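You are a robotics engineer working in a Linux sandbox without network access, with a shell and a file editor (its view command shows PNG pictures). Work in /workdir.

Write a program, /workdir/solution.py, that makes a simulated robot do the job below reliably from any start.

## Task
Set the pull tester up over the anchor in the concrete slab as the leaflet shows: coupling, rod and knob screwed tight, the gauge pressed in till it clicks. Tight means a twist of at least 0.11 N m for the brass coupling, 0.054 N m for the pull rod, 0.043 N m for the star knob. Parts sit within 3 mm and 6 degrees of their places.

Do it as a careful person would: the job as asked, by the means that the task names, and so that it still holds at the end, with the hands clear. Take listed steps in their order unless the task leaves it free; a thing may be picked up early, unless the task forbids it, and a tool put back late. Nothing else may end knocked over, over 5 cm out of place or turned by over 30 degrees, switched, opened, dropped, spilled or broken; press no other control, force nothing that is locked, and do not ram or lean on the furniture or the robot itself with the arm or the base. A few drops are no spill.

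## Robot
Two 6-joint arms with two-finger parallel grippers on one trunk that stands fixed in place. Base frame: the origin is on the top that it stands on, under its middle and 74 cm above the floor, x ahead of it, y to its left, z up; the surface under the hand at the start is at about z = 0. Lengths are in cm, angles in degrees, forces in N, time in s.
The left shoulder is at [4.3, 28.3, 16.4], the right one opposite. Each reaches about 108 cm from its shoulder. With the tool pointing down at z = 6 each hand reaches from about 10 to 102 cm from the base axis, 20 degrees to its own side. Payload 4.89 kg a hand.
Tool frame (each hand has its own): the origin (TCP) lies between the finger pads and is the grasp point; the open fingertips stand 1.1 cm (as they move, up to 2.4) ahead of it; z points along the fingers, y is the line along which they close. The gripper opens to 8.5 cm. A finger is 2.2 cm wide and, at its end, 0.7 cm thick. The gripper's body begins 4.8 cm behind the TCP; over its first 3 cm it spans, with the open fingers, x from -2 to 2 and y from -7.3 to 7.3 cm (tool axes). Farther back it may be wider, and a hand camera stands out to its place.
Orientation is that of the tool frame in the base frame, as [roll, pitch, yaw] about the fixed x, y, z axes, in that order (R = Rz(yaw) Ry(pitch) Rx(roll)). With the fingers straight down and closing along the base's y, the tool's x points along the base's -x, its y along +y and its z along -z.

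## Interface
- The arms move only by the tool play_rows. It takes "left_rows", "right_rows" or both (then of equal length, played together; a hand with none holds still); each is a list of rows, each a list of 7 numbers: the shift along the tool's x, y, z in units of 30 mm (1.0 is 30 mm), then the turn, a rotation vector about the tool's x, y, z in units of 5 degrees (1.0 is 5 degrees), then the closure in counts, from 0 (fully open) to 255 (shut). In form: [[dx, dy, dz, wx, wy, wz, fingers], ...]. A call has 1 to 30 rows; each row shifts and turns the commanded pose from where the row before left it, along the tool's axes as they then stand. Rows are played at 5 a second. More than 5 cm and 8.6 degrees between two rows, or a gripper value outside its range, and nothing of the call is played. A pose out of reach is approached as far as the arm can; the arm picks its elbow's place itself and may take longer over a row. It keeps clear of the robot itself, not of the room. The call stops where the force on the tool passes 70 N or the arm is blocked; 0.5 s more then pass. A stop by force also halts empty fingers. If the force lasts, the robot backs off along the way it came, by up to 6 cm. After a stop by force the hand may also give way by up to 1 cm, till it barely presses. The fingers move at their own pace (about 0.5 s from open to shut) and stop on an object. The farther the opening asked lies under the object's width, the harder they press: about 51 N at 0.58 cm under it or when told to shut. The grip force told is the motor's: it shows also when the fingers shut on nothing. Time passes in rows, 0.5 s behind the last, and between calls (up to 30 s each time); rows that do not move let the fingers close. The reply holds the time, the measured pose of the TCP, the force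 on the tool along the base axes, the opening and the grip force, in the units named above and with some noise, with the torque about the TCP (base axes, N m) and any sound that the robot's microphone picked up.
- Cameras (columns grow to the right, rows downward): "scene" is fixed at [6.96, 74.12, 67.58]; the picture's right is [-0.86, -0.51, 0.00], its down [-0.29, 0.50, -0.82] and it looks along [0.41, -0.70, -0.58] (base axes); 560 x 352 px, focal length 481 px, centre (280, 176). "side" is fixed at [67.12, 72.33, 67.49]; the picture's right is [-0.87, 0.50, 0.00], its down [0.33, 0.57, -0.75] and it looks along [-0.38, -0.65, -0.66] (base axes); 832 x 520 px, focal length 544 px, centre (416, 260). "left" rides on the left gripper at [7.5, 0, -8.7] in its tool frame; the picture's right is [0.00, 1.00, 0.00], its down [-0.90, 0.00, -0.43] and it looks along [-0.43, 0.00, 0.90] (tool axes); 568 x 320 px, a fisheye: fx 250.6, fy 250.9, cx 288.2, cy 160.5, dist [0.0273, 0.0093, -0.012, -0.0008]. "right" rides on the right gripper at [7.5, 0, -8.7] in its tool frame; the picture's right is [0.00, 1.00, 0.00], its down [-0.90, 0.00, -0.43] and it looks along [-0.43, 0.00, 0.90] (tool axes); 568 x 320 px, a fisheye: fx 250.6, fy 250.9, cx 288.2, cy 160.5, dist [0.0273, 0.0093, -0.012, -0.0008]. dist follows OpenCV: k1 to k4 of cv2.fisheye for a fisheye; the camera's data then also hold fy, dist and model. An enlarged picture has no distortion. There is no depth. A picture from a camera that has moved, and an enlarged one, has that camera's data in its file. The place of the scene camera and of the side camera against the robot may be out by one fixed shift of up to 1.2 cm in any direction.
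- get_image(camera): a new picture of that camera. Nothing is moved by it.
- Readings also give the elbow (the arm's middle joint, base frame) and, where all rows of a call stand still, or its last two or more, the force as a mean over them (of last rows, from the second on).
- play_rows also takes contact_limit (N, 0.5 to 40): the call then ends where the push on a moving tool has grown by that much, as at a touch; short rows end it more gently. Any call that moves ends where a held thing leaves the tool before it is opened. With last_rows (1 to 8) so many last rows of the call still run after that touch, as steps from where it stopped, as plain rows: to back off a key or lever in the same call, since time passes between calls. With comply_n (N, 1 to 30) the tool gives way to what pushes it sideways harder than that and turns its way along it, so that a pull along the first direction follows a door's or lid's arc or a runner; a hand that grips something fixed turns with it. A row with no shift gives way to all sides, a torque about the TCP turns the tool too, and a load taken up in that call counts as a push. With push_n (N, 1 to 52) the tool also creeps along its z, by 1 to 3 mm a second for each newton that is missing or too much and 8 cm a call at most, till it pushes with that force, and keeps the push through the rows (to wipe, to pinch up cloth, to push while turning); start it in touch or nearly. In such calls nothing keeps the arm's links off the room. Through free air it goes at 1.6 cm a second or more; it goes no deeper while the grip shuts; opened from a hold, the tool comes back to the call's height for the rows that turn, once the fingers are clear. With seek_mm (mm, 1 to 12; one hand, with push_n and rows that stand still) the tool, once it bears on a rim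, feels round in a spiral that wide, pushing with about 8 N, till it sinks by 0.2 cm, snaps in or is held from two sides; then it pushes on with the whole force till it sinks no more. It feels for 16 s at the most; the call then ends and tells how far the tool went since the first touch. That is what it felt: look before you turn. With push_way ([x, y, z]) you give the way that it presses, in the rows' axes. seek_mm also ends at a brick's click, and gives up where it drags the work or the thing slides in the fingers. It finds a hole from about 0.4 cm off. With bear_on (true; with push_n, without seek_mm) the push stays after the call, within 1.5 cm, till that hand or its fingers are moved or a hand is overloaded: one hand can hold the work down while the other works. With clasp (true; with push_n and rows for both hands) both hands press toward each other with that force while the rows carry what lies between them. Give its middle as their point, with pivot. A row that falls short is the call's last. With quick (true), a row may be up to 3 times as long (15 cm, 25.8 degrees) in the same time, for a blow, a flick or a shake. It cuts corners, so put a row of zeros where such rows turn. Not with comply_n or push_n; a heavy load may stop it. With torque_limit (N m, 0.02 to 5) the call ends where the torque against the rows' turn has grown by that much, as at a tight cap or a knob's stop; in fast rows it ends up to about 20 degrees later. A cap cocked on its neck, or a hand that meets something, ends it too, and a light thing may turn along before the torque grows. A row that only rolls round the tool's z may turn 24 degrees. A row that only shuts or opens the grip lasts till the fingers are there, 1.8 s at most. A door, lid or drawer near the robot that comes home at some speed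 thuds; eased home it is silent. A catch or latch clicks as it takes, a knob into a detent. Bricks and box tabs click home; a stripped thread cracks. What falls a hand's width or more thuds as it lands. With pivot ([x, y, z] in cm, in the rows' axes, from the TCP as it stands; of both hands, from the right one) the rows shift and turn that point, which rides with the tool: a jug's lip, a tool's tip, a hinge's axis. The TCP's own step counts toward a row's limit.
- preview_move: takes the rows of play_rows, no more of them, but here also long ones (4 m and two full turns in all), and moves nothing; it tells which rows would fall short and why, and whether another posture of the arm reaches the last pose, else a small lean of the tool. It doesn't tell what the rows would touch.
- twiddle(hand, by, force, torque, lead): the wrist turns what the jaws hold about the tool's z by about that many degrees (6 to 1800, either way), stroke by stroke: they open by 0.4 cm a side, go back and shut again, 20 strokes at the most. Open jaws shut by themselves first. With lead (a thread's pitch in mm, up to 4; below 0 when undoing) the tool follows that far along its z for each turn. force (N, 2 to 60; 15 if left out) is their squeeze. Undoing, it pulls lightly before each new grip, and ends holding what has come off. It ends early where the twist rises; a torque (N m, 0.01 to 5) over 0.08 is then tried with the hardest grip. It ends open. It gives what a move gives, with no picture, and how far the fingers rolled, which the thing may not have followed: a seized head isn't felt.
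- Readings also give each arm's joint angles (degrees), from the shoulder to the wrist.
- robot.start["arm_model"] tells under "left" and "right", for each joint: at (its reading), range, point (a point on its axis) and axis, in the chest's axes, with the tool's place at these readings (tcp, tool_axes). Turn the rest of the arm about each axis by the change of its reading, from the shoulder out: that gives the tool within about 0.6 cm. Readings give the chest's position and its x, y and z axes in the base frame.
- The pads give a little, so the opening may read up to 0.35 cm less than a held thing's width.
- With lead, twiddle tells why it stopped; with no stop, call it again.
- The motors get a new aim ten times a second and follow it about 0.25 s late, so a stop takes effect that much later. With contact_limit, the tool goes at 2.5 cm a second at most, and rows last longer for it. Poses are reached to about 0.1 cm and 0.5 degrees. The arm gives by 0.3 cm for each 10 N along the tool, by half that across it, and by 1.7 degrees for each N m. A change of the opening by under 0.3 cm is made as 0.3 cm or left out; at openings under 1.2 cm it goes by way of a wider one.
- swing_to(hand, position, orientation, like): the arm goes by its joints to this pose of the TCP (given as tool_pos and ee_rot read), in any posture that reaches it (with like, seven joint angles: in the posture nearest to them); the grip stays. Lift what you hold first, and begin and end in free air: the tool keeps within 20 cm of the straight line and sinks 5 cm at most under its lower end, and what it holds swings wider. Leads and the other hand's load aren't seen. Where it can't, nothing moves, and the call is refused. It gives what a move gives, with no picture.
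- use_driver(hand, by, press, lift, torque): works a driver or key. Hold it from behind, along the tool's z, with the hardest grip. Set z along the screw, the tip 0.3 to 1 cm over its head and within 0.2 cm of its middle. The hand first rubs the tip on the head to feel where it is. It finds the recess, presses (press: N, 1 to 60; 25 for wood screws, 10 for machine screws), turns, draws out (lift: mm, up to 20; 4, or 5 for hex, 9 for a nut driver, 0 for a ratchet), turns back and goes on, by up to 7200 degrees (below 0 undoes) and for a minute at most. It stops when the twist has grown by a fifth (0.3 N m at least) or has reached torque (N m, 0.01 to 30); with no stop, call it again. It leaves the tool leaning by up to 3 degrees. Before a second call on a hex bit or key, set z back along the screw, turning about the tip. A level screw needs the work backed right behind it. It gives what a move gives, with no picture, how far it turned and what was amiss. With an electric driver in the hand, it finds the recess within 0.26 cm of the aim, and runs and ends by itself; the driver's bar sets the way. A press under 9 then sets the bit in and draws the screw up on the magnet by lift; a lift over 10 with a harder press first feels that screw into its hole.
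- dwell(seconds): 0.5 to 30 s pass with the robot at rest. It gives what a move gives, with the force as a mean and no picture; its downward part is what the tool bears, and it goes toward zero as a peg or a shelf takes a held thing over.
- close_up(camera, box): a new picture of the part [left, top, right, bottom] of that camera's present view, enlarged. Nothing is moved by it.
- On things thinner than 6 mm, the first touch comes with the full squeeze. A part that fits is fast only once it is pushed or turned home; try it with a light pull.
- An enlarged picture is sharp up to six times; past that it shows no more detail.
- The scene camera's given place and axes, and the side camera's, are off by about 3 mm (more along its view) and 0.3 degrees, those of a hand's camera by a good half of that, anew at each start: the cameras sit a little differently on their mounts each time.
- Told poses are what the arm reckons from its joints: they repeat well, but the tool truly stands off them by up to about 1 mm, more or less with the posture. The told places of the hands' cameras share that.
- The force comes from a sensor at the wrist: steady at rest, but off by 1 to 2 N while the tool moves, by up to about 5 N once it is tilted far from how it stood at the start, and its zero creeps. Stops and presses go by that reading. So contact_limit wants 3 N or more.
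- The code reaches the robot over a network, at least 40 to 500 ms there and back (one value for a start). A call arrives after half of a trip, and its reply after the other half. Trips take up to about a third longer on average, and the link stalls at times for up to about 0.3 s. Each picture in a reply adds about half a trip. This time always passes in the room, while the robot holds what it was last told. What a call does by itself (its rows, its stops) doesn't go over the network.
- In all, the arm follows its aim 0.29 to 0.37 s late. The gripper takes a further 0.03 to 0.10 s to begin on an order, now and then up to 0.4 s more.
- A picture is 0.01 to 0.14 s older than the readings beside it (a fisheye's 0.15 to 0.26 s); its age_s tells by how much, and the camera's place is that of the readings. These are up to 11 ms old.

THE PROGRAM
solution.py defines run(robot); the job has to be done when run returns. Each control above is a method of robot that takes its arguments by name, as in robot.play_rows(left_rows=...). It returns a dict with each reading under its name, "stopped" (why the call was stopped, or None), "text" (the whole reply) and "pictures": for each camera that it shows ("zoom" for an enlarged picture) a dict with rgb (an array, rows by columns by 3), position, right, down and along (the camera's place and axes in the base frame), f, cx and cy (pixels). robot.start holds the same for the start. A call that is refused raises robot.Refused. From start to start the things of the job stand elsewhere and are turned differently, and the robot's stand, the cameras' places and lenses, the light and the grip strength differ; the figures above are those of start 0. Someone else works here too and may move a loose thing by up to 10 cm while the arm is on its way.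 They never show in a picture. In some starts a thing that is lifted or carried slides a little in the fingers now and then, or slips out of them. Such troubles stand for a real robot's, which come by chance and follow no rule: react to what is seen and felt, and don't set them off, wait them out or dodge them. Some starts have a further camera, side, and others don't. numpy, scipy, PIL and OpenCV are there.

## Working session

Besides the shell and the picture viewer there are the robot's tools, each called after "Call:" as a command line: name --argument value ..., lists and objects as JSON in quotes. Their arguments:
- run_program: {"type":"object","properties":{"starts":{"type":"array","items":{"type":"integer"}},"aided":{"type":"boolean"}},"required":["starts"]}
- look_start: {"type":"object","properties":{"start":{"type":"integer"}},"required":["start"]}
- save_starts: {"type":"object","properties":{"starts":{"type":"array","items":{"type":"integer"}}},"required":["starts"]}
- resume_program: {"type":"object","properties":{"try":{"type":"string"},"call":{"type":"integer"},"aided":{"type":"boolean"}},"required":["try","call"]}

Start 0 reads:
time: 0.0
left_tool_pos: [60.72, 21.89, 34.38]
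left_ee_rot: [180.0, 0.0, 180.0]
left_force: [0.0, 0.0, 0.0]
left_torque: [0.0, 0.0, 0.0]
left_width: 8.51
left_grip_force: 0.0
left_joint angles: [6.9, 10.2, 0.0, 79.3, 89.5, 90.0, 6.9]
left_elbow: [13.4, 40.4, 58.2]
right_tool_pos: [63.54, -26.8, 27.95]
right_ee_rot: [-180.0, 0.0, 180.0]
right_force: [0.0, 0.0, 0.0]
right_torque: [0.0, 0.0, 0.0]
right_width: 8.51
right_grip_force: 0.1
right_joint angles: [1.8, 12.5, 0.0, 85.9, 98.4, 90.0, 1.8]
right_elbow: [15.18, -41.0, 57.9]
chest position: [0.0, -0.0, 16.42]
chest axes: [[1.0, 0.0, 0.0], [0.0, 1.0, 0.0], [0.0, 0.0, 1.0]]
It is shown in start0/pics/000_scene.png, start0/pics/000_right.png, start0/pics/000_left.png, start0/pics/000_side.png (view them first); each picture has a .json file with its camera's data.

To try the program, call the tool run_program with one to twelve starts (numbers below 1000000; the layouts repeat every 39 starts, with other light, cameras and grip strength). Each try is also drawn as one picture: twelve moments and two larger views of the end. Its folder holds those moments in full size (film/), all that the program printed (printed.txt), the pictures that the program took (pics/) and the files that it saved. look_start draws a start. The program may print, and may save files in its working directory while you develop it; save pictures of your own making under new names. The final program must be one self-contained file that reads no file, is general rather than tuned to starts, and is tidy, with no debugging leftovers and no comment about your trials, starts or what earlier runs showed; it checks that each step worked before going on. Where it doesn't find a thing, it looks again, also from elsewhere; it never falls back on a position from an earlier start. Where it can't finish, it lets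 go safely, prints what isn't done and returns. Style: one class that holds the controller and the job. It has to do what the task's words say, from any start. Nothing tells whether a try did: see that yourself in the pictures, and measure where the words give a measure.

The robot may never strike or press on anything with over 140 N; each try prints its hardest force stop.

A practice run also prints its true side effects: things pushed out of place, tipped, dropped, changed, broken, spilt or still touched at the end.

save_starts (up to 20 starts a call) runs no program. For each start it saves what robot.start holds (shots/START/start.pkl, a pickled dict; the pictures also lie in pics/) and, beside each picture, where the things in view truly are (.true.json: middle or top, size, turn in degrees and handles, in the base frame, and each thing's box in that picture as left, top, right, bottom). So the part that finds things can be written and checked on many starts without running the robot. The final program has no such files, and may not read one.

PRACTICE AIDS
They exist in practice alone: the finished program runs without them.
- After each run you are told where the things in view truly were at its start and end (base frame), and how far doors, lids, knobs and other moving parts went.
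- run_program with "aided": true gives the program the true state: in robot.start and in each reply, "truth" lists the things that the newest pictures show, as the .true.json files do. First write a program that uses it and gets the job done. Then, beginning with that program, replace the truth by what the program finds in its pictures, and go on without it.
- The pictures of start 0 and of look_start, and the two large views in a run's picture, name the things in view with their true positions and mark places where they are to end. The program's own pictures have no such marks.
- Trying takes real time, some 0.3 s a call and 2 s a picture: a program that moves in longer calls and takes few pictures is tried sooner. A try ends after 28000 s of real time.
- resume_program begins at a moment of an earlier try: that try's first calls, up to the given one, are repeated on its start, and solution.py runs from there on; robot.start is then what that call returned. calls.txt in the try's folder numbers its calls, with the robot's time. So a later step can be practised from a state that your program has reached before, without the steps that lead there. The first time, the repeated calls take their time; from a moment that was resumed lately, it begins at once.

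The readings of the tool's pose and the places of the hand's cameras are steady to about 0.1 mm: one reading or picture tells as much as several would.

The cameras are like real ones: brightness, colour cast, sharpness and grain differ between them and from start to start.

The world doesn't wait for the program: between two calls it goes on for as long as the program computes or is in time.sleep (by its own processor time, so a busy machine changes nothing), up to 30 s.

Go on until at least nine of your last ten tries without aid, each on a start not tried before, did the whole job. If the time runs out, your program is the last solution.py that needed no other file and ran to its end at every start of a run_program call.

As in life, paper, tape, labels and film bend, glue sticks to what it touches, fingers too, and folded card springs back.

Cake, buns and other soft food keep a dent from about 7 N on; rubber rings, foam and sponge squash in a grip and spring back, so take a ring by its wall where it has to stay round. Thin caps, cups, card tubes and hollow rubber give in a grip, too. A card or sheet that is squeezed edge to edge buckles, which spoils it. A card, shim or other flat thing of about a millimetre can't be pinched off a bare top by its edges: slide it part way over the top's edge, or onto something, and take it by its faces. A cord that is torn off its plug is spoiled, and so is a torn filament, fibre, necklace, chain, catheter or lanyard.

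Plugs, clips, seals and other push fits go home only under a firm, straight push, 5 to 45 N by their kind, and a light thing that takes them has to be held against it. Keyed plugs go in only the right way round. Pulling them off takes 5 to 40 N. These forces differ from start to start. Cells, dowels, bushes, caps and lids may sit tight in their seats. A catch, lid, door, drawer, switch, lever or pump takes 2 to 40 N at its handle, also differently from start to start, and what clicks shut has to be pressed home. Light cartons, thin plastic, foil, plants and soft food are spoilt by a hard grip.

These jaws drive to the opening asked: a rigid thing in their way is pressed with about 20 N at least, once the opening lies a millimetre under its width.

```bash
cd /workdir; ls -laR . | head -50; cat start0/pics/*.json; nproc; free -g; python3 -V
```

```text
.:
total 16
drwxr-xr-x  4 agent agent 4096 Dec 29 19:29 .
drwxr-xr-x 22 root  root  4096 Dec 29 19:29 ..
drwxr-xr-x  2 agent agent 4096 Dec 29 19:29 pics
drwxr-xr-x  3 agent agent 4096 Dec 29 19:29 start0

./pics:
total 8
drwxr-xr-x 2 agent agent 4096 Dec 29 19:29 .
drwxr-xr-x 4 agent agent 4096 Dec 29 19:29 ..

./start0:
total 12
drwxr-xr-x 3 agent agent 4096 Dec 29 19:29 .
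drwxr-xr-x 4 agent agent 4096 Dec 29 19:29 ..
drwxr-xr-x 2 agent agent 4096 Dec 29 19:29 pics

./start0/pics:
total 1456
drwxr-xr-x 2 agent agent   4096 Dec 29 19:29 .
drwxr-xr-x 3 agent agent   4096 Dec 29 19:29 ..
-rw-r--r-- 1 agent agent    266 Jan  1  1970 000_left.json
-rw-r--r-- 1 agent agent 280196 Jan  1  1970 000_left.png
-rw-r--r-- 1 agent agent    267 Jan  1  1970 000_right.json
-rw-r--r-- 1 agent agent 228055 Jan  1  1970 000_right.png
-rw-r--r-- 1 agent agent    195 Jan  1  1970 000_scene.json
-rw-r--r-- 1 agent agent 283762 Jan  1  1970 000_scene.png
-rw-r--r-- 1 agent agent    195 Jan  1  1970 000_side.json
-rw-r--r-- 1 agent agent 665296 Jan  1  1970 000_side.png
{"position": [53.15, 21.92, 43.17], "right": [0.0014, 1.0, 0.0015], "down": [0.903, -0.0019, 0.4298], "along": [0.4298, 0.0008, -0.903], "f": 250.6, "cx": 288.2, "cy": 160.5, "fy": 250.9, "dist": [0.0273, 0.0093, -0.012, -0.0008], "model": "fisheye", "age_s": 0.154}{"position": [56.09, -26.83, 36.64], "right": [0.0007, 1.0, 0.0021], "down": [0.9029, -0.0015, 0.4299], "along": [0.4299, 0.0015, -0.9029], "f": 250.6, "cx": 288.2, "cy": 160.5, "fy": 250.9, "dist": [0.0273, 0.0093, -0.012, -0.0008], "model": "fisheye", "age_s": 0.2}{"position": [6.96, 74.12, 67.58], "right": [-0.8629, -0.5055, 0.0], "down": [-0.2927, 0.4997, -0.8152], "along": [0.4121, -0.7034, -0.5791], "f": 481.0, "cx": 280.0, "cy": 176.0, "age_s": 0.058}{"position": [67.12, 72.33, 67.49], "right": [-0.8663, 0.4995, 0.0], "down": [0.3286, 0.5699, -0.7531], "along": [-0.3762, -0.6524, -0.6579], "f": 544.4, "cx": 416.0, "cy": 260.0, "age_s": 0.095}2
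               total        used        free      shared  buff/cache   available
Mem:               3           0           3           0           0           3
Swap:              0           0           0
Python 3.13.15
```

View /workdir/start0/pics/000_scene.png

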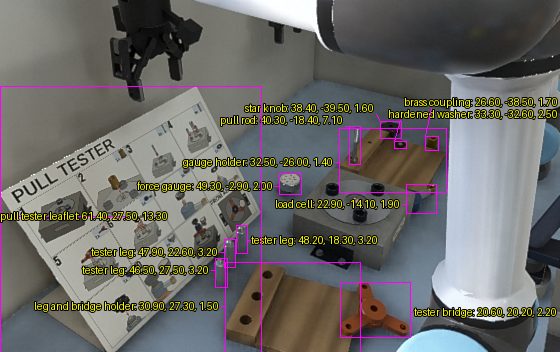

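View /workdir/start0/pics/000_side.png

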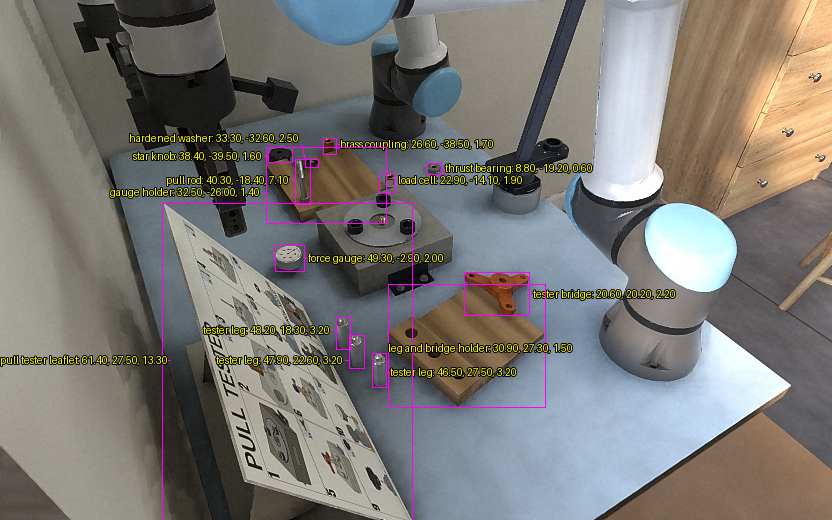

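View /workdir/start0/pics/000_left.png

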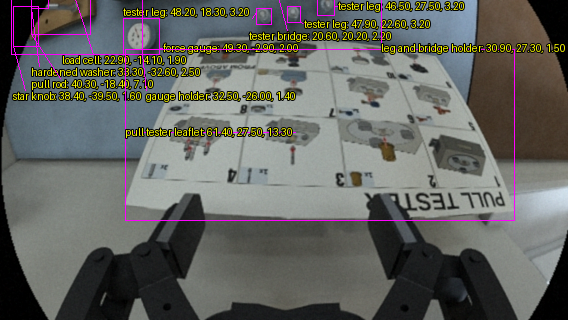

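View /workdir/start0/pics/000_right.png

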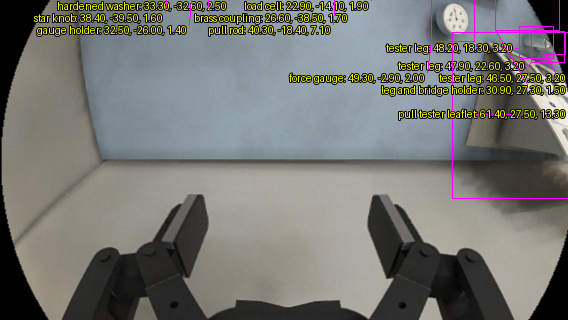

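Call:
save_starts --starts '[0,1,2,3,4,5,6,7,8,9,10,11,12,13,14,15,16,17,18,19]'

```text
shots/0: start.pkl, pics/000_scene.true.json, pics/000_right.true.json, pics/000_left.true.json, pics/000_side.true.json
shots/1: start.pkl, pics/000_scene.true.json, pics/000_right.true.json, pics/000_left.true.json, pics/000_side.true.json
shots/2: start.pkl, pics/000_scene.true.json, pics/000_right.true.json, pics/000_left.true.json, pics/000_side.true.json
shots/3: start.pkl, pics/000_scene.true.json, pics/000_right.true.json, pics/000_left.true.json, pics/000_side.true.json
shots/4: start.pkl, pics/000_scene.true.json, pics/000_right.true.json, pics/000_left.true.json, pics/000_side.true.json
shots/5: start.pkl, pics/000_scene.true.json, pics/000_right.true.json, pics/000_left.true.json, pics/000_side.true.json
shots/6: start.pkl, pics/000_scene.true.json, pics/000_right.true.json, pics/000_left.true.json, pics/000_side.true.json
shots/7: start.pkl, pics/000_scene.true.json, pics/000_right.true.json, pics/000_left.true.json, pics/000_side.true.json
shots/8: start.pkl, pics/000_scene.true.json, pics/000_right.true.json, pics/000_left.true.json, pics/000_side.true.json
shots/9: start.pkl, pics/000_scene.true.json, pics/000_right.true.json, pics/000_left.true.json, pics/000_side.true.json
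shots/10: start.pkl, pics/000_scene.true.json, pics/000_right.true.json, pics/000_left.true.json, pics/000_side.true.json
shots/11: start.pkl, pics/000_scene.true.json, pics/000_right.true.json, pics/000_left.true.json, pics/000_side.true.json
shots/12: start.pkl, pics/000_scene.true.json, pics/000_right.true.json, pics/000_left.true.json, pics/000_side.true.json
shots/13: start.pkl, pics/000_scene.true.json, pics/000_right.true.json, pics/000_left.true.json, pics/000_side.true.json
shots/14: start.pkl, pics/000_scene.true.json, pics/000_right.true.json, pics/000_left.true.json, pics/000_side.true.json
shots/15: start.pkl, pics/000_scene.true.json, pics/000_right.true.json, pics/000_left.true.json, pics/000_side.true.json
shots/16: start.pkl, pics/000_scene.true.json, pics/000_right.true.json, pics/000_left.true.json, pics/000_side.true.json
shots/17: start.pkl, pics/000_scene.true.json, pics/000_right.true.json, pics/000_left.true.json, pics/000_side.true.json
shots/18: start.pkl, pics/000_scene.true.json, pics/000_right.true.json, pics/000_left.true.json, pics/000_side.true.json
shots/19: start.pkl, pics/000_scene.true.json, pics/000_right.true.json, pics/000_left.true.json, pics/000_side.true.json
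```

```bash
cd /workdir; cat > solution.py <<'EOF'
import numpy as np, cv2
def run(robot):
    print(robot.start.keys())
    print(robot.start['text'])
    print(robot.start.get('truth'))
    r=robot.close_up(camera='scene', box=[0,80,270,352])
    print(r['text'])
    r=robot.close_up(camera='left', box=[120,30,520,230])
    print(r['text'])
    r=robot.close_up(camera='side', box=[240,120,560,320])
    print(r['text'])
EOF
```

```text
(no output)
```

Call:
run_program --starts '[0]' --aided true

```text
start 0: the program ran to its end; ended at 2 s after 3 calls; force stops 0; side effects: none; picture: runs/002_start0/film.png
truly, at the start (base frame, cm): tester leg middle [47.9, 22.6, 3.2], turned 68.0 degrees; tester leg middle [48.2, 18.3, 3.2], turned 48.0 degrees; tester leg middle [46.5, 27.5, 3.2], turned -60.0 degrees; tester bridge middle [20.6, 20.2, 2.2], turned -144.0 degrees; load cell middle [22.9, -14.1, 1.9], turned -118.0 degrees; thrust bearing middle [8.8, -19.2, 0.6], turned -56.0 degrees; hardened washer middle [33.3, -32.6, 2.5], turned -90.0 degrees; brass coupling middle [26.6, -38.5, 1.7], turned 124.0 degrees; pull rod middle [40.3, -18.4, 7.1], turned -90.0 degrees; star knob middle [38.4, -39.5, 1.6], turned -1.0 degrees; force gauge middle [49.3, -2.9, 2.0], turned -27.0 degrees; pull tester leaflet middle [61.4, 27.5, 13.3], turned -92.0 degrees; gauge holder middle [32.5, -26.0, 1.4], turned -90.0 degrees; leg and bridge holder middle [30.9, 27.3, 1.5], turned -78.0 degrees
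truly, at the end (base frame, cm): tester leg middle [47.9, 22.6, 3.2], turned 68.0 degrees; tester leg middle [48.2, 18.3, 3.2], turned 48.0 degrees; tester leg middle [46.5, 27.5, 3.2], turned -60.0 degrees; tester bridge middle [20.6, 20.2, 2.2], turned -144.0 degrees; load cell middle [22.9, -14.1, 1.9], turned -118.0 degrees; thrust bearing middle [8.8, -19.2, 0.6], turned -56.0 degrees; hardened washer middle [33.3, -32.6, 2.5], turned -90.0 degrees; brass coupling middle [26.6, -38.5, 1.7], turned 124.0 degrees; pull rod middle [40.3, -18.4, 7.1], turned -90.0 degrees; star knob middle [38.4, -39.5, 1.6], turned -1.0 degrees; force gauge middle [49.3, -2.9, 2.0], turned -27.0 degrees; pull tester leaflet middle [61.4, 27.5, 13.3], turned -92.0 degrees; gauge holder middle [32.5, -26.0, 1.4], turned -90.0 degrees; leg and bridge holder middle [30.9, 27.3, 1.5], turned -78.0 degrees
 0.0]
left_width: 8.51
left_grip_force: 0.0
left_joint angles: [6.9, 10.2, 0.0, 79.3, 89.5, 90.0, 6.9]
left_elbow: [13.4, 40.4, 58.2]
right_tool_pos: [63.54, -26.8, 27.95]
right_ee_rot: [-180.0, 0.0, 180.0]
right_force: [0.0, 0.0, 0.0]
right_torque: [0.0, 0.0, 0.0]
right_width: 8.51
right_grip_force: 0.1
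right_joint angles: [1.8, 12.5, 0.0, 85.9, 98.4, 90.0, 1.8]
right_elbow: [15.18, -41.0, 57.9]
chest position: [0.0, -0.0, 16.42]
chest axes: [[1.0, 0.0, 0.0], [0.0, 1.0, 0.0], [0.0, 0.0, 1.0]]
[{'name': 'tester leg', 'centre': [47.9, 22.6, 3.2], 'size': [1.8, 1.8, 6.4], 'yaw': 68.0, 'tilt': 0, 'foot_top_z': [0.0, 6.4]}, {'name': 'tester leg', 'centre': [48.2, 18.3, 3.2], 'size': [1.8, 1.8, 6.4], 'yaw': 48.0, 'tilt': 0, 'foot_top_z': [0.0, 6.4]}, {'name': 'tester leg', 'centre': [46.5, 27.5, 3.2], 'size': [1.8, 1.8, 6.4], 'yaw': -60.0, 'tilt': 0, 'foot_top_z': [0.0, 6.4]}, {'name': 'tester bridge', 'centre': [20.6, 20.2, 2.2], 'size': [11.7, 10.4, 2.2], 'yaw': -144.0, 'tilt': 9, 'foot_top_z': [-0.1, 4.5]}, {'name': 'load cell', 'centre': [22.9, -14.1, 1.9], 'size': [10.1, 5.0, 2.8], 'yaw': -118.0, 'tilt': 6, 'foot_top_z': [-0.1, 3.8]}, {'name': 'thrust bearing', 'centre': [8.8, -19.2, 0.6], 'size': [3.2, 3.2, 1.1], 'yaw': -56.0, 'tilt': 0, 'foot_top_z': [0.0, 1.1]}, {'name': 'hardened washer', 'centre': [33.3, -32.6, 2.5], 'size': [3.0, 3.0, 0.3], 'yaw': -90.0, 'tilt': 0, 'foot_top_z': [2.3, 2.6]}, {'name': 'brass coupling', 'centre': [26.6, -38.5, 1.7], 'size': [3.2, 3.2, 3.4], 'yaw': 124.0, 'tilt': 0, 'foot_top_z': [0.0, 3.4]}, {'name': 'pull rod', 'centre': [40.3, -18.4, 7.1], 'size': [2.0, 2.0, 10.6], 'yaw': -90.0, 'tilt': 0, 'foot_top_z': [1.8, 12.5]}, {'name': 'star knob', 'centre': [38.4, -39.5, 1.6], 'size': [5.6, 5.0, 3.1], 'yaw': -1.0, 'tilt': 0, 'foot_top_z': [0.0, 3.1]}, {'name': 'force gauge', 'centre': [49.3, -2.9, 2.0], 'size': [4.9, 4.9, 4.0], 'yaw': -27.0, 'tilt': 0, 'foot_top_z': [0.0, 4.0]}, {'name': 'pull tester leaflet', 'centre': [61.4, 27.5, 13.3], 'size': [42.0, 19.3, 26.5], 'yaw': -92.0, 'tilt': 0, 'foot_top_z': [0.0, 26.5]}, {'name': 'gauge holder',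 'centre': [32.5, -26.0, 1.4], 'size': [21.2, 20.4, 2.8], 'yaw': -90.0, 'tilt': 0, 'foot_top_z': [0.0, 2.8]}, {'name': 'leg and bridge holder', 'centre': [30.9, 27.3, 1.5], 'size': [15.6, 19.6, 3.0], 'yaw': -78.0, 'tilt': 0, 'foot_top_z': [0.0, 3.0]}]
1.29 times; it has an f, cx and cy of its own
0.97 times; it has an f, cx and cy of its own
2.60 times; it has an f, cx and cy of its own
```

```bash
cd /workdir; ls -R runs | head -60; cat runs/002_start0/calls.txt; head -c 1500 runs/002_start0/printed.txt; python3 -c "
import pickle
d=pickle.load(open('shots/0/start.pkl','rb'))
for k,v in d.items():
    if k not in('pictures','text'): print(k,v)
for k,v in d['pictures'].items(): print(k,{a:(b if a!='rgb' else b.shape) for a,b in v.items()})
"; cat shots/0/pics/000_side.true.json
```

```text
runs:
002_start0

runs/002_start0:
calls.txt
film
film.png
pics
printed.txt
solution.py

runs/002_start0/film:
00_0s.png
01_0s.png
02_0s.png
03_0s.png
04_0s.png
05_0s.png
06_2s.png
07_2s.png
08_2s.png
09_2s.png
10_2s.png
11_2s.png

runs/002_start0/pics:
000_left.json
000_left.png
000_right.json
000_right.png
000_scene.json
000_scene.png
000_side.json
000_side.png
001_zoom.json
001_zoom.png
002_zoom.json
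002_zoom.png
003_zoom.json
003_zoom.png
1 0.2 s close_up
2 0.8 s close_up
3 1.4 s close_up
dict_keys(['stopped', 'text', 'time', 'left_tool_pos', 'left_ee_rot', 'left_force', 'left_torque', 'left_width', 'left_grip_force', 'left_joint angles', 'left_elbow', 'right_tool_pos', 'right_ee_rot', 'right_force', 'right_torque', 'right_width', 'right_grip_force', 'right_joint angles', 'right_elbow', 'chest position', 'chest axes', 'truth', 'pictures', 'arm_model'])
time: 0.0
left_tool_pos: [60.72, 21.89, 34.38]
left_ee_rot: [180.0, 0.0, 180.0]
left_force: [0.0, 0.0, 0.0]
left_torque: [0.0, 0.0, 0.0]
left_width: 8.51
left_grip_force: 0.0
left_joint angles: [6.9, 10.2, 0.0, 79.3, 89.5, 90.0, 6.9]
left_elbow: [13.4, 40.4, 58.2]
right_tool_pos: [63.54, -26.8, 27.95]
right_ee_rot: [-180.0, 0.0, 180.0]
right_force: [0.0, 0.0, 0.0]
right_torque: [0.0, 0.0, 0.0]
right_width: 8.51
right_grip_force: 0.1
right_joint angles: [1.8, 12.5, 0.0, 85.9, 98.4, 90.0, 1.8]
right_elbow: [15.18, -41.0, 57.9]
chest position: [0.0, -0.0, 16.42]
chest axes: [[1.0, 0.0, 0.0], [0.0, 1.0, 0.0], [0.0, 0.0, 1.0]]
[{'name': 'tester leg', 'centre': [47.9, 22.6, 3.2], 'size': [1.8, 1.8, 6.4], 'yaw': 68.0, 'tilt': 0, 'foot_top_z': [0.0, 6.4]}, {'name': 'tester leg', 'centre': [48.2, 18.3, 3.2], 'size': [1.8, 1.8, 6.4], 'yaw': 48.0, 'tilt': 0, 'foot_top_z': [0.0, 6.4]}, {'name': 'tester leg', 'centre': [46.5, 27.5, 3.2], 'size': [1.8, 1.8, 6.4], 'yaw': -60.0, 'tilt': 0, 'foot_top_z': [0.0, 6.4]}, {'name': 'tester bridge', 'centre': [20.6, 20.2, 2.2], 'size': [11.7, 10.4, 2.2], 'yaw': -144.0, 'tilt': 9, 'footstopped None
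time 0.0
left_tool_pos [60.72, 21.89, 34.38]
left_ee_rot [180.0, 0.0, 180.0]
left_force [0.0, 0.0, 0.0]
left_torque [0.0, 0.0, 0.0]
left_width 8.51
left_grip_force 0.0
left_joint angles [6.9, 10.2, 0.0, 79.3, 89.5, 90.0, 6.9]
left_elbow [13.4, 40.4, 58.2]
right_tool_pos [63.54, -26.8, 27.95]
right_ee_rot [-180.0, 0.0, 180.0]
right_force [0.0, 0.0, 0.0]
right_torque [0.0, 0.0, 0.0]
right_width 8.51
right_grip_force 0.1
right_joint angles [1.8, 12.5, 0.0, 85.9, 98.4, 90.0, 1.8]
right_elbow [15.18, -41.0, 57.9]
chest position [0.0, -0.0, 16.42]
chest axes [[1.0, 0.0, 0.0], [0.0, 1.0, 0.0], [0.0, 0.0, 1.0]]
arm_model {'left': {'at': [6.89, 10.22, 0.0, 79.27, 89.49, 90.0, 6.88], 'range': [[-170.0, 170.0], [-95.0, 112.0], [0.0, 0.0], [2.0, 164.0], [-66.0, 273.0], [-170.0, 170.0], [-175.0, 175.0]], 'point': [[6.0, 42.0, 0.0], [4.35, 28.3, 0.0], [4.35, 28.3, 0.0], [13.4, 40.4, 41.83], [52.32, 35.7, 42.18], [50.8, 23.09, 42.18], [60.73, 21.89, 32.18]], 'axis': [[0.0, 0.0, -1.0], [0.1199, 0.9928, 0.0], [0.0, 0.0, 0.0], [0.1199, 0.9928, 0.0], [-0.1199, -0.9928, 0.0], [0.9928, -0.1199, 0.0001], [-0.0001, 0.0, 1.0]], 'slides': [False, False, False, False, False, False, False], 'tcp': [60.73, 21.89, 17.98], 'tool_axes': [[-1.0, 0.0001, -0.0001], [0.0001, 1.0, 0.0], [0.0001, 0.0, -1.0]]}, 'right': {'at': [1.77, 12.52, 0.0, 85.91, 98.44, 89.98, 1.76], 'range': [[-170.0, 170.0], [-95.0, 112.0], [0.0, 0.0], [2.0, 164.0], [-66.0, 273.0], [-170.0, 170.0], [-175.0, 175.0]], 'point': [[6.0, -42.0, 0.0], [5.57, -28.21, 0.0], [5.57, -28.21, 0.0], [15.19, -41.02, 41.49], [53.95, -39.82, 35.74], [53.55, -27.12, 35.74], [63.55, -26.81, 25.75]], 'axis': [[0.0, 0.0, 1.0], [-0.0309, 0.9995, 0.0], [0.0, 0.0, 0.0], [-0.0309, 0.9995, 0.0], [0.0309, -0.9995, 0.0], [-0.9995, -0.0309, -0.0002], [0.0002, 0.0004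, -1.0]], 'slides': [False, False, False, False, False, False, False], 'tcp': [63.55, -26.81, 11.54], 'tool_axes': [[-1.0, -0.0003, -0.0002], [-0.0003, 1.0, 0.0004], [0.0002, 0.0004, -1.0]]}}
scene {'position': array([ 6.96, 74.12, 67.58]), 'right': array([-0.8629, -0.5055,  0.    ]), 'down': array([-0.2927,  0.4997, -0.8152]), 'along': array([ 0.4121, -0.7034, -0.5791]), 'f': 481.0, 'cx': 280.0, 'cy': 176.0, 'age_s': 0.058, 'rgb': (352, 560, 3)}
right {'position': array([ 56.09, -26.83,  36.64]), 'right': array([7.0e-04, 1.0e+00, 2.1e-03]), 'down': array([ 0.9029, -0.0015,  0.4299]), 'along': array([ 0.4299,  0.0015, -0.9029]), 'f': 250.6, 'cx': 288.2, 'cy': 160.5, 'fy': 250.9, 'dist': array([ 0.0273,  0.0093, -0.012 , -0.0008]), 'model': 'fisheye', 'age_s': 0.2, 'rgb': (320, 568, 3)}
left {'position': array([53.15, 21.92, 43.17]), 'right': array([0.0014, 1.    , 0.0015]), 'down': array([ 0.903 , -0.0019,  0.4298]), 'along': array([ 4.298e-01,  8.000e-04, -9.030e-01]), 'f': 250.6, 'cx': 288.2, 'cy': 160.5, 'fy': 250.9, 'dist': array([ 0.0273,  0.0093, -0.012 , -0.0008]), 'model': 'fisheye', 'age_s': 0.154, 'rgb': (320, 568, 3)}
side {'position': array([67.12, 72.33, 67.49]), 'right': array([-0.8663,  0.4995,  0.    ]), 'down': array([ 0.3286,  0.5699, -0.7531]), 'along': array([-0.3762, -0.6524, -0.6579]), 'f': 544.4, 'cx': 416.0, 'cy': 260.0, 'age_s': 0.095, 'rgb': (520, 832, 3)}
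{"time_s": 0.0, "things": [{"name": "tester leg", "centre": [47.9, 22.6, 3.2], "size": [1.8, 1.8, 6.4], "yaw": 68.0, "tilt": 0, "foot_top_z": [0.0, 6.4], "box": [349, 335, 364, 368]}, {"name": "tester leg", "centre": [48.2, 18.3, 3.2], "size": [1.8, 1.8, 6.4], "yaw": 48.0, "tilt": 0, "foot_top_z": [0.0, 6.4], "box": [336, 317, 350, 349]}, {"name": "tester leg", "centre": [46.5, 27.5, 3.2], "size": [1.8, 1.8, 6.4], "yaw": -60.0, "tilt": 0, "foot_top_z": [0.0, 6.4], "box": [372, 353, 386, 387]}, {"name": "tester bridge", "centre": [20.6, 20.2, 2.2], "size": [11.7, 10.4, 2.2], "yaw": -144.0, "tilt": 9, "foot_top_z": [-0.1, 4.5], "box": [464, 272, 529, 315]}, {"name": "load cell", "centre": [22.9, -14.1, 1.9], "size": [10.1, 5.0, 2.8], "yaw": -118.0, "tilt": 6, "foot_top_z": [-0.1, 3.8], "box": [379, 173, 394, 192]}, {"name": "thrust bearing", "centre": [8.8, -19.2, 0.6], "size": [3.2, 3.2, 1.1], "yaw": -56.0, "tilt": 0, "foot_top_z": [0.0, 1.1], "box": [427, 163, 441, 174]}, {"name": "hardened washer", "centre": [33.3, -32.6, 2.5], "size": [3.0, 3.0, 0.3], "yaw": -90.0, "tilt": 0, "foot_top_z": [2.3, 2.6], "box": [305, 159, 318, 167]}, {"name": "brass coupling", "centre": [26.6, -38.5, 1.7], "size": [3.2, 3.2, 3.4], "yaw": 124.0, "tilt": 0, "foot_top_z": [0.0, 3.4], "box": [323, 138, 336, 154]}, {"name": "pull rod", "centre": [40.3, -18.4, 7.1], "size": [2.0, 2.0, 10.6], "yaw": -90.0, "tilt": 0, "foot_top_z": [1.8, 12.5], "box": [295, 159, 310, 204]}, {"name": "star knob", "centre": [38.4, -39.5, 1.6], "size": [5.6, 5.0, 3.1], "yaw": -1.0, "tilt": 0, "foot_top_z": [0.0, 3.1], "box": [268, 147, 292, 162]}, {"name": "force gauge", "centre": [49.3, -2.9, 2.0], "size": [4.9, 4.9, 4.0], "yaw": -27.0, "tilt": 0, "foot_top_z": [0.0, 4.0], "box": [275, 245, 304, 271]}, {"name": "pull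 tester leaflet", "centre": [61.4, 27.5, 13.3], "size": [42.0, 19.3, 26.5], "yaw": -92.0, "tilt": 0, "foot_top_z": [0.0, 26.5], "box": [162, 203, 412, 520]}, {"name": "gauge holder", "centre": [32.5, -26.0, 1.4], "size": [21.2, 20.4, 2.8], "yaw": -90.0, "tilt": 0, "foot_top_z": [0.0, 2.8], "box": [266, 147, 386, 223]}, {"name": "leg and bridge holder", "centre": [30.9, 27.3, 1.5], "size": [15.6, 19.6, 3.0], "yaw": -78.0, "tilt": 0, "foot_top_z": [0.0, 3.0], "box": [388, 284, 545, 407]}]}
```

View /workdir/runs/002_start0/film.png

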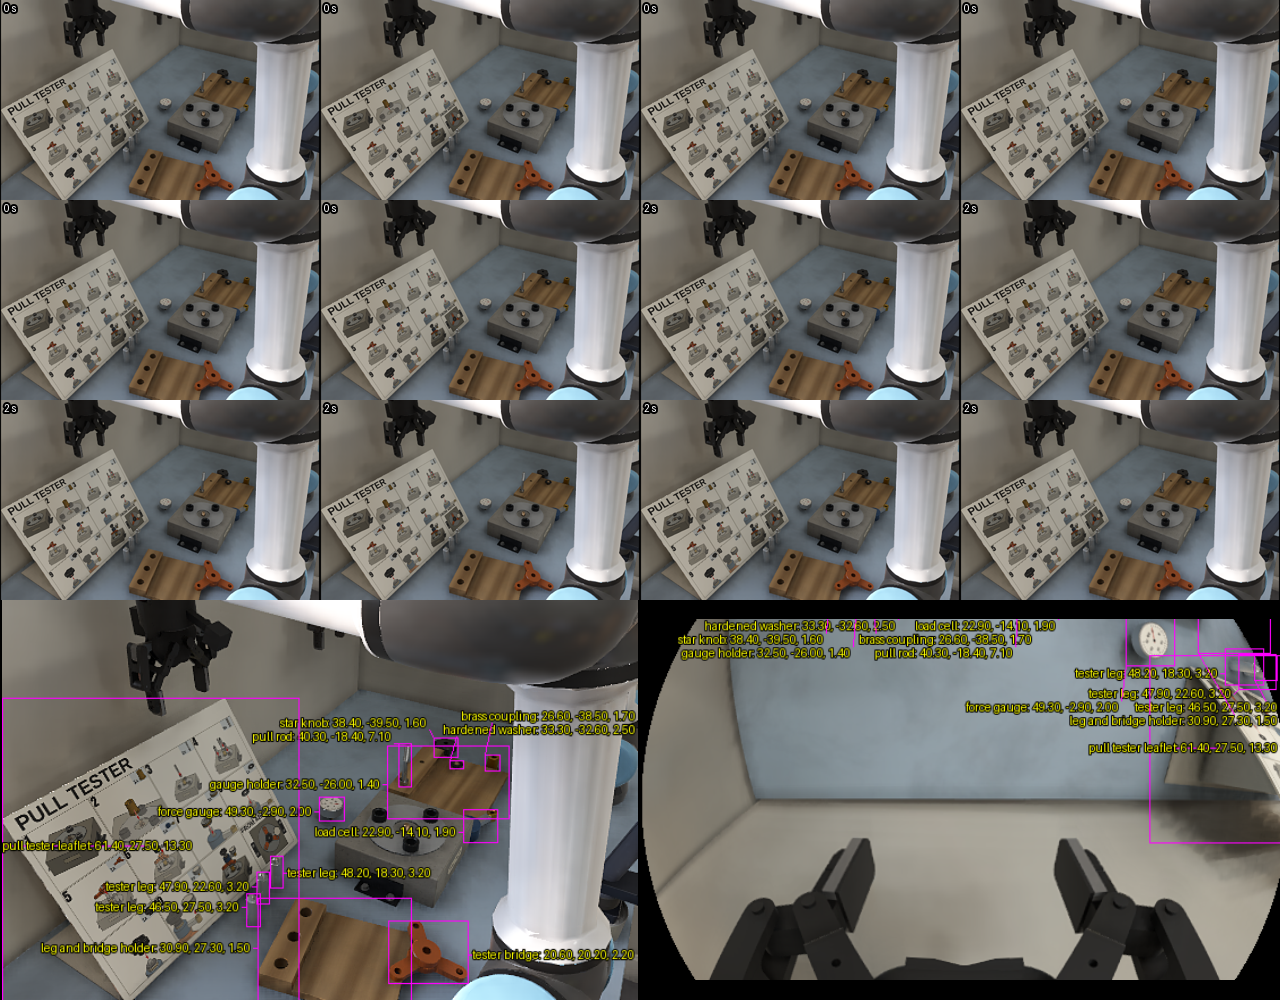

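View /workdir/runs/002_start0/pics/001_zoom.png

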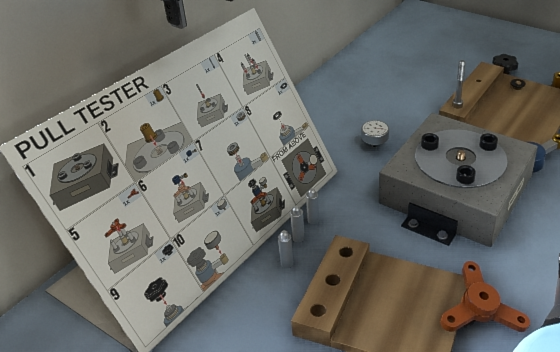

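View /workdir/runs/002_start0/pics/003_zoom.png

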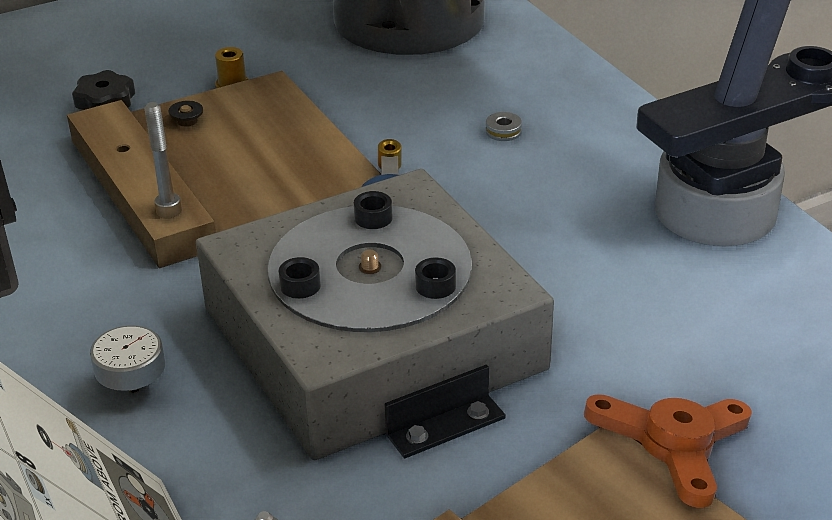

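```bash
cd /workdir; mkdir -p v; cat > sheet.py <<'EOF'
import pickle, numpy as np, cv2, json,glob
ims=[]
for s in range(20):
    d=pickle.load(open(f'shots/{s}/start.pkl','rb'))
    print(s, list(d['pictures']), d['left_tool_pos'], d['right_tool_pos'], d['pictures']['scene']['position'], d['pictures']['scene']['f'], d['pictures'].get('side',{}).get('position'), d['chest position'], d['arm_model']['left']['point'][0], d['pictures']['left']['f'],d['pictures']['left']['rgb'].shape)
    ims.append(d['pictures']['side']['rgb'] if 'side' in d['pictures'] else cv2.resize(d['pictures']['scene']['rgb'],(832,520)))
for k in range(0,20,4):
    a=np.vstack([np.hstack(ims[k:k+2]),np.hstack(ims[k+2:k+4])])
    cv2.imwrite(f'v/sheet{k}.png',a[:,:,::-1])
for s in range(20):
    T={}
    for f in glob.glob(f'shots/{s}/pics/*.true.json'):
        for t in json.load(open(f))['things']:
            T[(t['name'],tuple(t['centre']))]=t
    print('---',s)
    for k in sorted(T):
        t=T[k]; print('  ',t['name'],t['centre'],t['size'],t['yaw'],t['tilt'],t['foot_top_z'])
EOF
python3 sheet.py > v/truths.txt; head -100 v/truths.txt
```

```text
0 ['scene', 'right', 'left', 'side'] [60.72, 21.89, 34.38] [63.54, -26.8, 27.95] [ 6.96 74.12 67.58] 481.0 [67.12 72.33 67.49] [0.0, -0.0, 16.42] [6.0, 42.0, 0.0] 250.6 (320, 568, 3)
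1 ['scene', 'right', 'left', 'side'] [56.54, 20.2, 31.07] [51.33, -22.64, 27.56] [31.24 83.45 75.32] 437.7 [-15.1  139.35 119.53] [-0.0, -0.01, 16.4] [6.0, 42.0, 0.0] 250.6 (320, 568, 3)
2 ['scene', 'right', 'left', 'side'] [55.45, 8.22, 33.87] [63.14, -44.38, 35.19] [29.29 82.57 69.4 ] 409.9 [-28.9  135.1  107.19] [0.01, 0.01, 16.41] [6.0, 42.0, 0.0] 250.6 (320, 568, 3)
3 ['scene', 'right', 'left', 'side'] [54.39, 13.72, 29.8] [46.32, -31.63, 32.43] [29.85 74.26 84.27] 360.9 [  6.34  10.2  111.05] [-0.0, -0.01, 16.39] [6.0, 42.0, 0.0] 250.6 (320, 568, 3)
4 ['scene', 'right', 'left', 'side'] [46.75, -8.03, 35.17] [31.83, -46.21, 37.54] [59.83 63.4  69.07] 361.4 [ 0.36 68.04 69.09] [-0.0, -0.01, 16.41] [6.0, 42.0, 0.0] 250.6 (320, 568, 3)
5 ['scene', 'right', 'left', 'side'] [55.7, 6.69, 36.05] [40.5, -38.82, 35.16] [38.56 73.41 87.34] 395.8 [12.71 98.72 39.78] [0.01, 0.0, 16.4] [6.0, 42.0, 0.0] 250.6 (320, 568, 3)
6 ['scene', 'right', 'left', 'side'] [54.56, 13.21, 34.62] [47.95, -29.14, 30.33] [41.92 71.56 73.36] 443.0 [ -4.39  -2.02 106.27] [0.01, 0.0, 16.39] [6.0, 42.0, 0.0] 250.6 (320, 568, 3)
7 ['scene', 'right', 'left', 'side'] [53.42, 17.21, 37.64] [55.34, -32.09, 35.42] [40.63 70.85 82.52] 428.8 [ -2.88 119.09  63.31] [-0.0, 0.02, 16.39] [6.0, 42.0, 0.0] 250.6 (320, 568, 3)
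8 ['scene', 'right', 'left', 'side'] [46.33, 10.38, 36.21] [53.35, -37.25, 31.26] [46.6  66.5  78.34] 423.6 [ -9.84   6.7  104.79] [0.0, 0.01, 16.42] [6.0, 42.0, 0.0] 250.6 (320, 568, 3)
9 ['scene', 'right', 'left', 'side'] [47.36, 3.08, 29.26] [51.76, -46.52, 37.64] [64.99 98.13 88.68] 483.6 [  4.57   1.1  110.52] [0.01, 0.01, 16.41] [6.0, 42.0, 0.0] 250.6 (320, 568, 3)
10 ['scene', 'right', 'left', 'side'] [55.23, 9.72, 29.94] [46.08, -39.28, 35.97] [47.62 65.67 73.45] 455.3 [ -5.97  -6.94 105.12] [-0.02, -0.0, 16.41] [6.0, 42.0, 0.0] 250.6 (320, 568, 3)
11 ['scene', 'right', 'left', 'side'] [51.79, 21.55, 36.66] [51.82, -21.65, 36.96] [ 19.13 108.98  88.54] 483.6 [-35.9  126.45 110.52] [-0.02, -0.0, 16.4] [6.0, 42.0, 0.0] 250.6 (320, 568, 3)
12 ['scene', 'right', 'left', 'side'] [55.6, 7.21, 37.5] [59.44, -45.02, 32.14] [20.67 76.17 71.77] 396.7 [  3.89   6.8  110.04] [0.0, -0.0, 16.39] [6.0, 42.0, 0.0] 250.6 (320, 568, 3)
13 ['scene', 'right', 'left', 'side'] [55.8, 5.54, 34.41] [45.51, -32.81, 37.29] [ 26.3  103.34  89.09] 483.6 [ -2.03  -3.71 104.24] [-0.0, 0.0, 16.38] [6.0, 42.0, 0.0] 250.6 (320, 568, 3)
14 ['scene', 'right', 'left', 'side'] [57.75, 16.01, 28.05] [50.73, -23.95, 33.23] [  0.21   2.81 108.04] 483.6 [ -3.95 113.88 143.87] [0.0, 0.01, 16.4] [6.0, 42.0, 0.0] 250.6 (320, 568, 3)
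15 ['scene', 'right', 'left', 'side'] [56.0, 2.76, 33.4] [61.92, -48.41, 33.93] [53.17 74.45 67.31] 388.6 [  5.66  16.73 109.78] [0.01, 0.01, 16.42] [6.0, 42.0, 0.0] 250.6 (320, 568, 3)
16 ['scene', 'right', 'left', 'side'] [64.98, 25.99, 28.41] [61.35, -33.17, 30.21] [  5.93   6.8  109.45] 438.1 [ 19.51 122.11 144.91] [-0.0, 0.0, 16.42] [6.0, 42.0, 0.0] 250.6 (320, 568, 3)
17 ['scene', 'right', 'left', 'side'] [54.56, 13.1, 32.72] [62.67, -47.91, 28.42] [ 8.78 83.95 69.57] 474.8 [ 50.5  142.45 119.81] [0.0, 0.0, 16.39] [6.0, 42.0, 0.0] 250.6 (320, 568, 3)
18 ['scene', 'right', 'left', 'side'] [38.55, -4.9, 31.84] [15.04, -65.91, 31.13] [57.62 64.02 72.23] 362.2 [-81.86  84.57 111.41] [0.0, -0.01, 16.42] [6.0, 42.0, 0.0] 250.6 (320, 568, 3)
19 ['scene', 'right', 'left', 'side'] [53.02, 18.57, 38.31] [52.55, -34.71, 30.58] [ 4.56 79.52 71.31] 483.6 [65.76 75.61 71.2 ] [-0.01, -0.0, 16.42] [6.0, 42.0, 0.0] 250.6 (320, 568, 3)
--- 0
   brass coupling [26.6, -38.5, 1.7] [3.2, 3.2, 3.4] 124.0 0 [0.0, 3.4]
   force gauge [49.3, -2.9, 2.0] [4.9, 4.9, 4.0] -27.0 0 [0.0, 4.0]
   gauge holder [32.5, -26.0, 1.4] [21.2, 20.4, 2.8] -90.0 0 [0.0, 2.8]
   hardened washer [33.3, -32.6, 2.5] [3.0, 3.0, 0.3] -90.0 0 [2.3, 2.6]
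   leg and bridge holder [30.9, 27.3, 1.5] [15.6, 19.6, 3.0] -78.0 0 [0.0, 3.0]
   load cell [22.9, -14.1, 1.9] [10.1, 5.0, 2.8] -118.0 6 [-0.1, 3.8]
   pull rod [40.3, -18.4, 7.1] [2.0, 2.0, 10.6] -90.0 0 [1.8, 12.5]
   pull tester leaflet [61.4, 27.5, 13.3] [42.0, 19.3, 26.5] -92.0 0 [0.0, 26.5]
   star knob [38.4, -39.5, 1.6] [5.6, 5.0, 3.1] -1.0 0 [0.0, 3.1]
   tester bridge [20.6, 20.2, 2.2] [11.7, 10.4, 2.2] -144.0 9 [-0.1, 4.5]
   tester leg [46.5, 27.5, 3.2] [1.8, 1.8, 6.4] -60.0 0 [0.0, 6.4]
   tester leg [47.9, 22.6, 3.2] [1.8, 1.8, 6.4] 68.0 0 [0.0, 6.4]
   tester leg [48.2, 18.3, 3.2] [1.8, 1.8, 6.4] 48.0 0 [0.0, 6.4]
   thrust bearing [8.8, -19.2, 0.6] [3.2, 3.2, 1.1] -56.0 0 [0.0, 1.1]
--- 1
   brass coupling [45.1, 2.7, 1.7] [3.2, 3.2, 3.4] -156.0 0 [0.0, 3.4]
   force gauge [48.9, -6.2, 2.0] [4.9, 4.9, 4.0] 149.0 0 [0.0, 4.0]
   gauge holder [32.5, -21.0, 1.4] [21.2, 20.4, 2.8] -90.0 0 [0.0, 2.8]
   hardened washer [33.3, -27.6, 2.5] [3.0, 3.0, 0.3] -90.0 0 [2.3, 2.6]
   leg and bridge holder [26.5, 33.2, 1.5] [15.6, 19.6, 3.0] -98.0 0 [0.0, 3.0]
   load cell [25.5, -7.8, 1.4] [10.1, 5.0, 2.8] -23.0 0 [0.0, 2.8]
   pull rod [40.3, -13.4, 7.1] [2.0, 2.0, 10.6] -90.0 0 [1.8, 12.5]
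   pull tester leaflet [60.6, 31.0, 13.3] [42.0, 19.3, 26.5] -92.0 0 [0.0, 26.5]
   star knob [22.9, -25.7, 3.0] [5.6, 5.0, 3.1] -79.0 0 [1.4, 4.5]
   tester bridge [27.0, 44.2, 2.0] [11.7, 10.4, 2.2] -157.0 10 [0.0, 4.0]
   tester leg [13.0, 7.0, 3.2] [1.8, 1.8, 6.4] -115.0 0 [0.0, 6.4]
   tester leg [32.2, 20.9, 0.9] [1.8, 1.8, 6.4] -179.0 90 [-0.4, 2.1]
   tester leg [43.7, 41.1, 3.2] [1.8, 1.8, 6.4] -167.0 0 [0.0, 6.4]
   thrust bearing [20.1, -34.8, 0.6] [3.2, 3.2, 1.1] -70.0 0 [0.0, 1.1]
--- 2
   brass coupling [21.5, -26.8, 1.4] [3.2, 3.2, 3.4] -85.0 96 [-0.7, 3.5]
   force gauge [44.4, -11.1, 2.0] [4.9, 4.9, 4.0] 161.0 0 [0.0, 4.0]
   hardened washer [36.1, -32.6, 2.5] [3.0, 3.0, 0.3] -90.0 0 [2.3, 2.6]
   leg and bridge holder [35.9, 25.0, 1.5] [15.6, 19.6, 3.0] -93.0 0 [0.0, 3.0]
   load cell [35.7, -40.5, 2.0] [10.1, 5.0, 2.8] 87.0 7 [0.0, 3.9]
   pull rod [43.1, -18.4, 7.1] [2.0, 2.0, 10.6] -90.0 0 [1.8, 12.5]
   pull tester leaflet [60.0, 25.3, 13.3] [42.0, 19.3, 26.5] -90.0 0 [0.0, 26.5]
   star knob [24.3, -42.4, 1.6] [5.6, 5.0, 3.1] 75.0 0 [0.0, 3.1]
   tester bridge [26.3, 23.9, 2.5] [11.7, 10.4, 2.2] -173.0 0 [1.4, 3.6]
   tester leg [22.8, 14.8, 3.2] [1.8, 1.8, 6.4] 64.0 0 [0.0, 6.4]
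   tester leg [33.0, 37.6, 3.2] [1.8, 1.8, 6.4] 13.0 0 [0.0, 6.4]
   tester leg [46.9, 4.0, 3.2] [1.8, 1.8, 6.4] -146.0 0 [0.0, 6.4]
   thrust bearing [12.4, -1.9, 0.6] [3.2, 3.2, 1.1] -171.0 0 [0.0, 1.1]
--- 3
   brass coupling [50.1, 2.7, 1.7] [3.2, 3.2, 3.4] -91.0 0 [0.0, 3.4]
   force gauge [17.5, -27.1, 2.0] [4.9, 4.9, 4.0] 31.0 0 [0.0, 4.0]
   gauge holder [32.5, -16.0, 1.4] [21.2, 20.4, 2.8] -90.0 0 [0.0, 2.8]
   hardened washer [33.3, -22.6, 2.5] [3.0, 3.0, 0.3] -90.0 0 [2.3, 2.6]
   leg and bridge holder [25.6, 34.8, 1.5] [15.6, 19.6, 3.0] -92.0 0 [0.0, 3.0]
   load cell [22.2, -6.8, 2.0] [10.1, 5.0, 2.8] 12.0 7 [-0.1, 4.1]
   pull rod [40.3, -8.4, 7.1] [2.0, 2.0, 10.6] -90.0 0 [1.8, 12.5]
   pull tester leaflet [61.3, 30.3, 13.3] [42.0, 19.3, 26.5] -91.0 0 [0.0, 26.5]
   star knob [47.5, -25.5, 1.6] [5.6, 5.0, 3.1] 64.0 0 [0.0, 3.1]
   tester bridge [25.0, 38.9, 2.5] [11.7, 10.4, 2.2] -116.0 0 [1.4, 3.6]
   tester leg [19.3, 19.2, 3.2] [1.8, 1.8, 6.4] 59.0 0 [0.0, 6.4]
   tester leg [46.1, 25.7, 3.2] [1.8, 1.8, 6.4] -128.0 0 [0.0, 6.4]
   tester leg [46.5, 13.1, 3.2] [1.8, 1.8, 6.4] -9.0 0 [0.0, 6.4]
   thrust bearing [49.9, -4.5, 0.6] [3.2, 3.2, 1.1] 153.0 0 [0.0, 1.1]
--- 4
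   brass coupling [39.5, -42.7, 1.7] [3.2, 3.2, 3.4] -61.0 0 [0.0, 3.4]
   force gauge [31.8, -43.3, 1.6] [4.9, 4.9, 4.0] 109.0 46 [-2.2, 5.4]
   gauge holder [27.5, -31.0, 1.4] [21.2, 20.4, 2.8] -90.0 0 [0.0, 2.8]
   hardened washer [28.3, -37.6, 2.5] [3.0, 3.0, 0.3] -90.0 0 [2.3, 2.6]
   load cell [41.5, -25.0, 1.4] [10.1, 5.0, 2.8] 90.0 0 [0.0, 2.8]
   pull rod [35.3, -23.4, 7.1] [2.0, 2.0, 10.6] -90.0 0 [1.8, 12.5]
   pull tester leaflet [56.8, 18.8, 13.3] [42.0, 19.3, 26.5] -91.0 0 [0.0, 26.5]
   star knob [12.2, -23.0, 1.6] [5.6, 5.0, 3.1] -17.0 0 [0.0, 3.1]
   tester bridge [9.5, 18.6, 2.1] [11.7, 10.4, 2.2] 166.0 17 [-1.3, 5.4]
   tester leg [11.5, 0.0, 3.2] [1.8, 1.8, 6.4] -178.0 0 [0.0, 6.4]
   tester leg [36.5, 10.7, 3.2] [1.8, 1.8, 6.4] 97.0 0 [0.0, 6.4]
   tester leg [43.3, -10.5, 3.2] [1.8, 1.8, 6.4] 144.0 0 [0.0, 6.4]
   thrust bearing [11.1, -13.2, 0.6] [3.2, 3.2, 1.1] 92.0 0 [0.0, 1.1]
--- 5
   brass coupling [38.6, -0.4, 1.7] [3.2, 3.2, 3.4] -25.0 0 [0.0, 3.4]
   force gauge [24.3, -16.1, 3.4] [4.9, 4.9, 4.0] 29.0 0 [1.4, 5.4]
   gauge holder [24.0, -18.8, 1.4] [21.2, 20.4, 2.8] -99.0 0 [0.0, 2.8]
   hardened washer [23.7, -25.4, 2.5] [3.0, 3.0, 0.3] -99.0 0 [2.3, 2.6]
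   load cell [28.5, -36.6, 1.4] [10.1, 5.0, 2.8] -7.0 0 [0.0, 2.8]
   pull rod [32.9, -12.5, 7.1] [2.0, 2.0, 10.6] -99.0 0 [1.8, 12.5]
```

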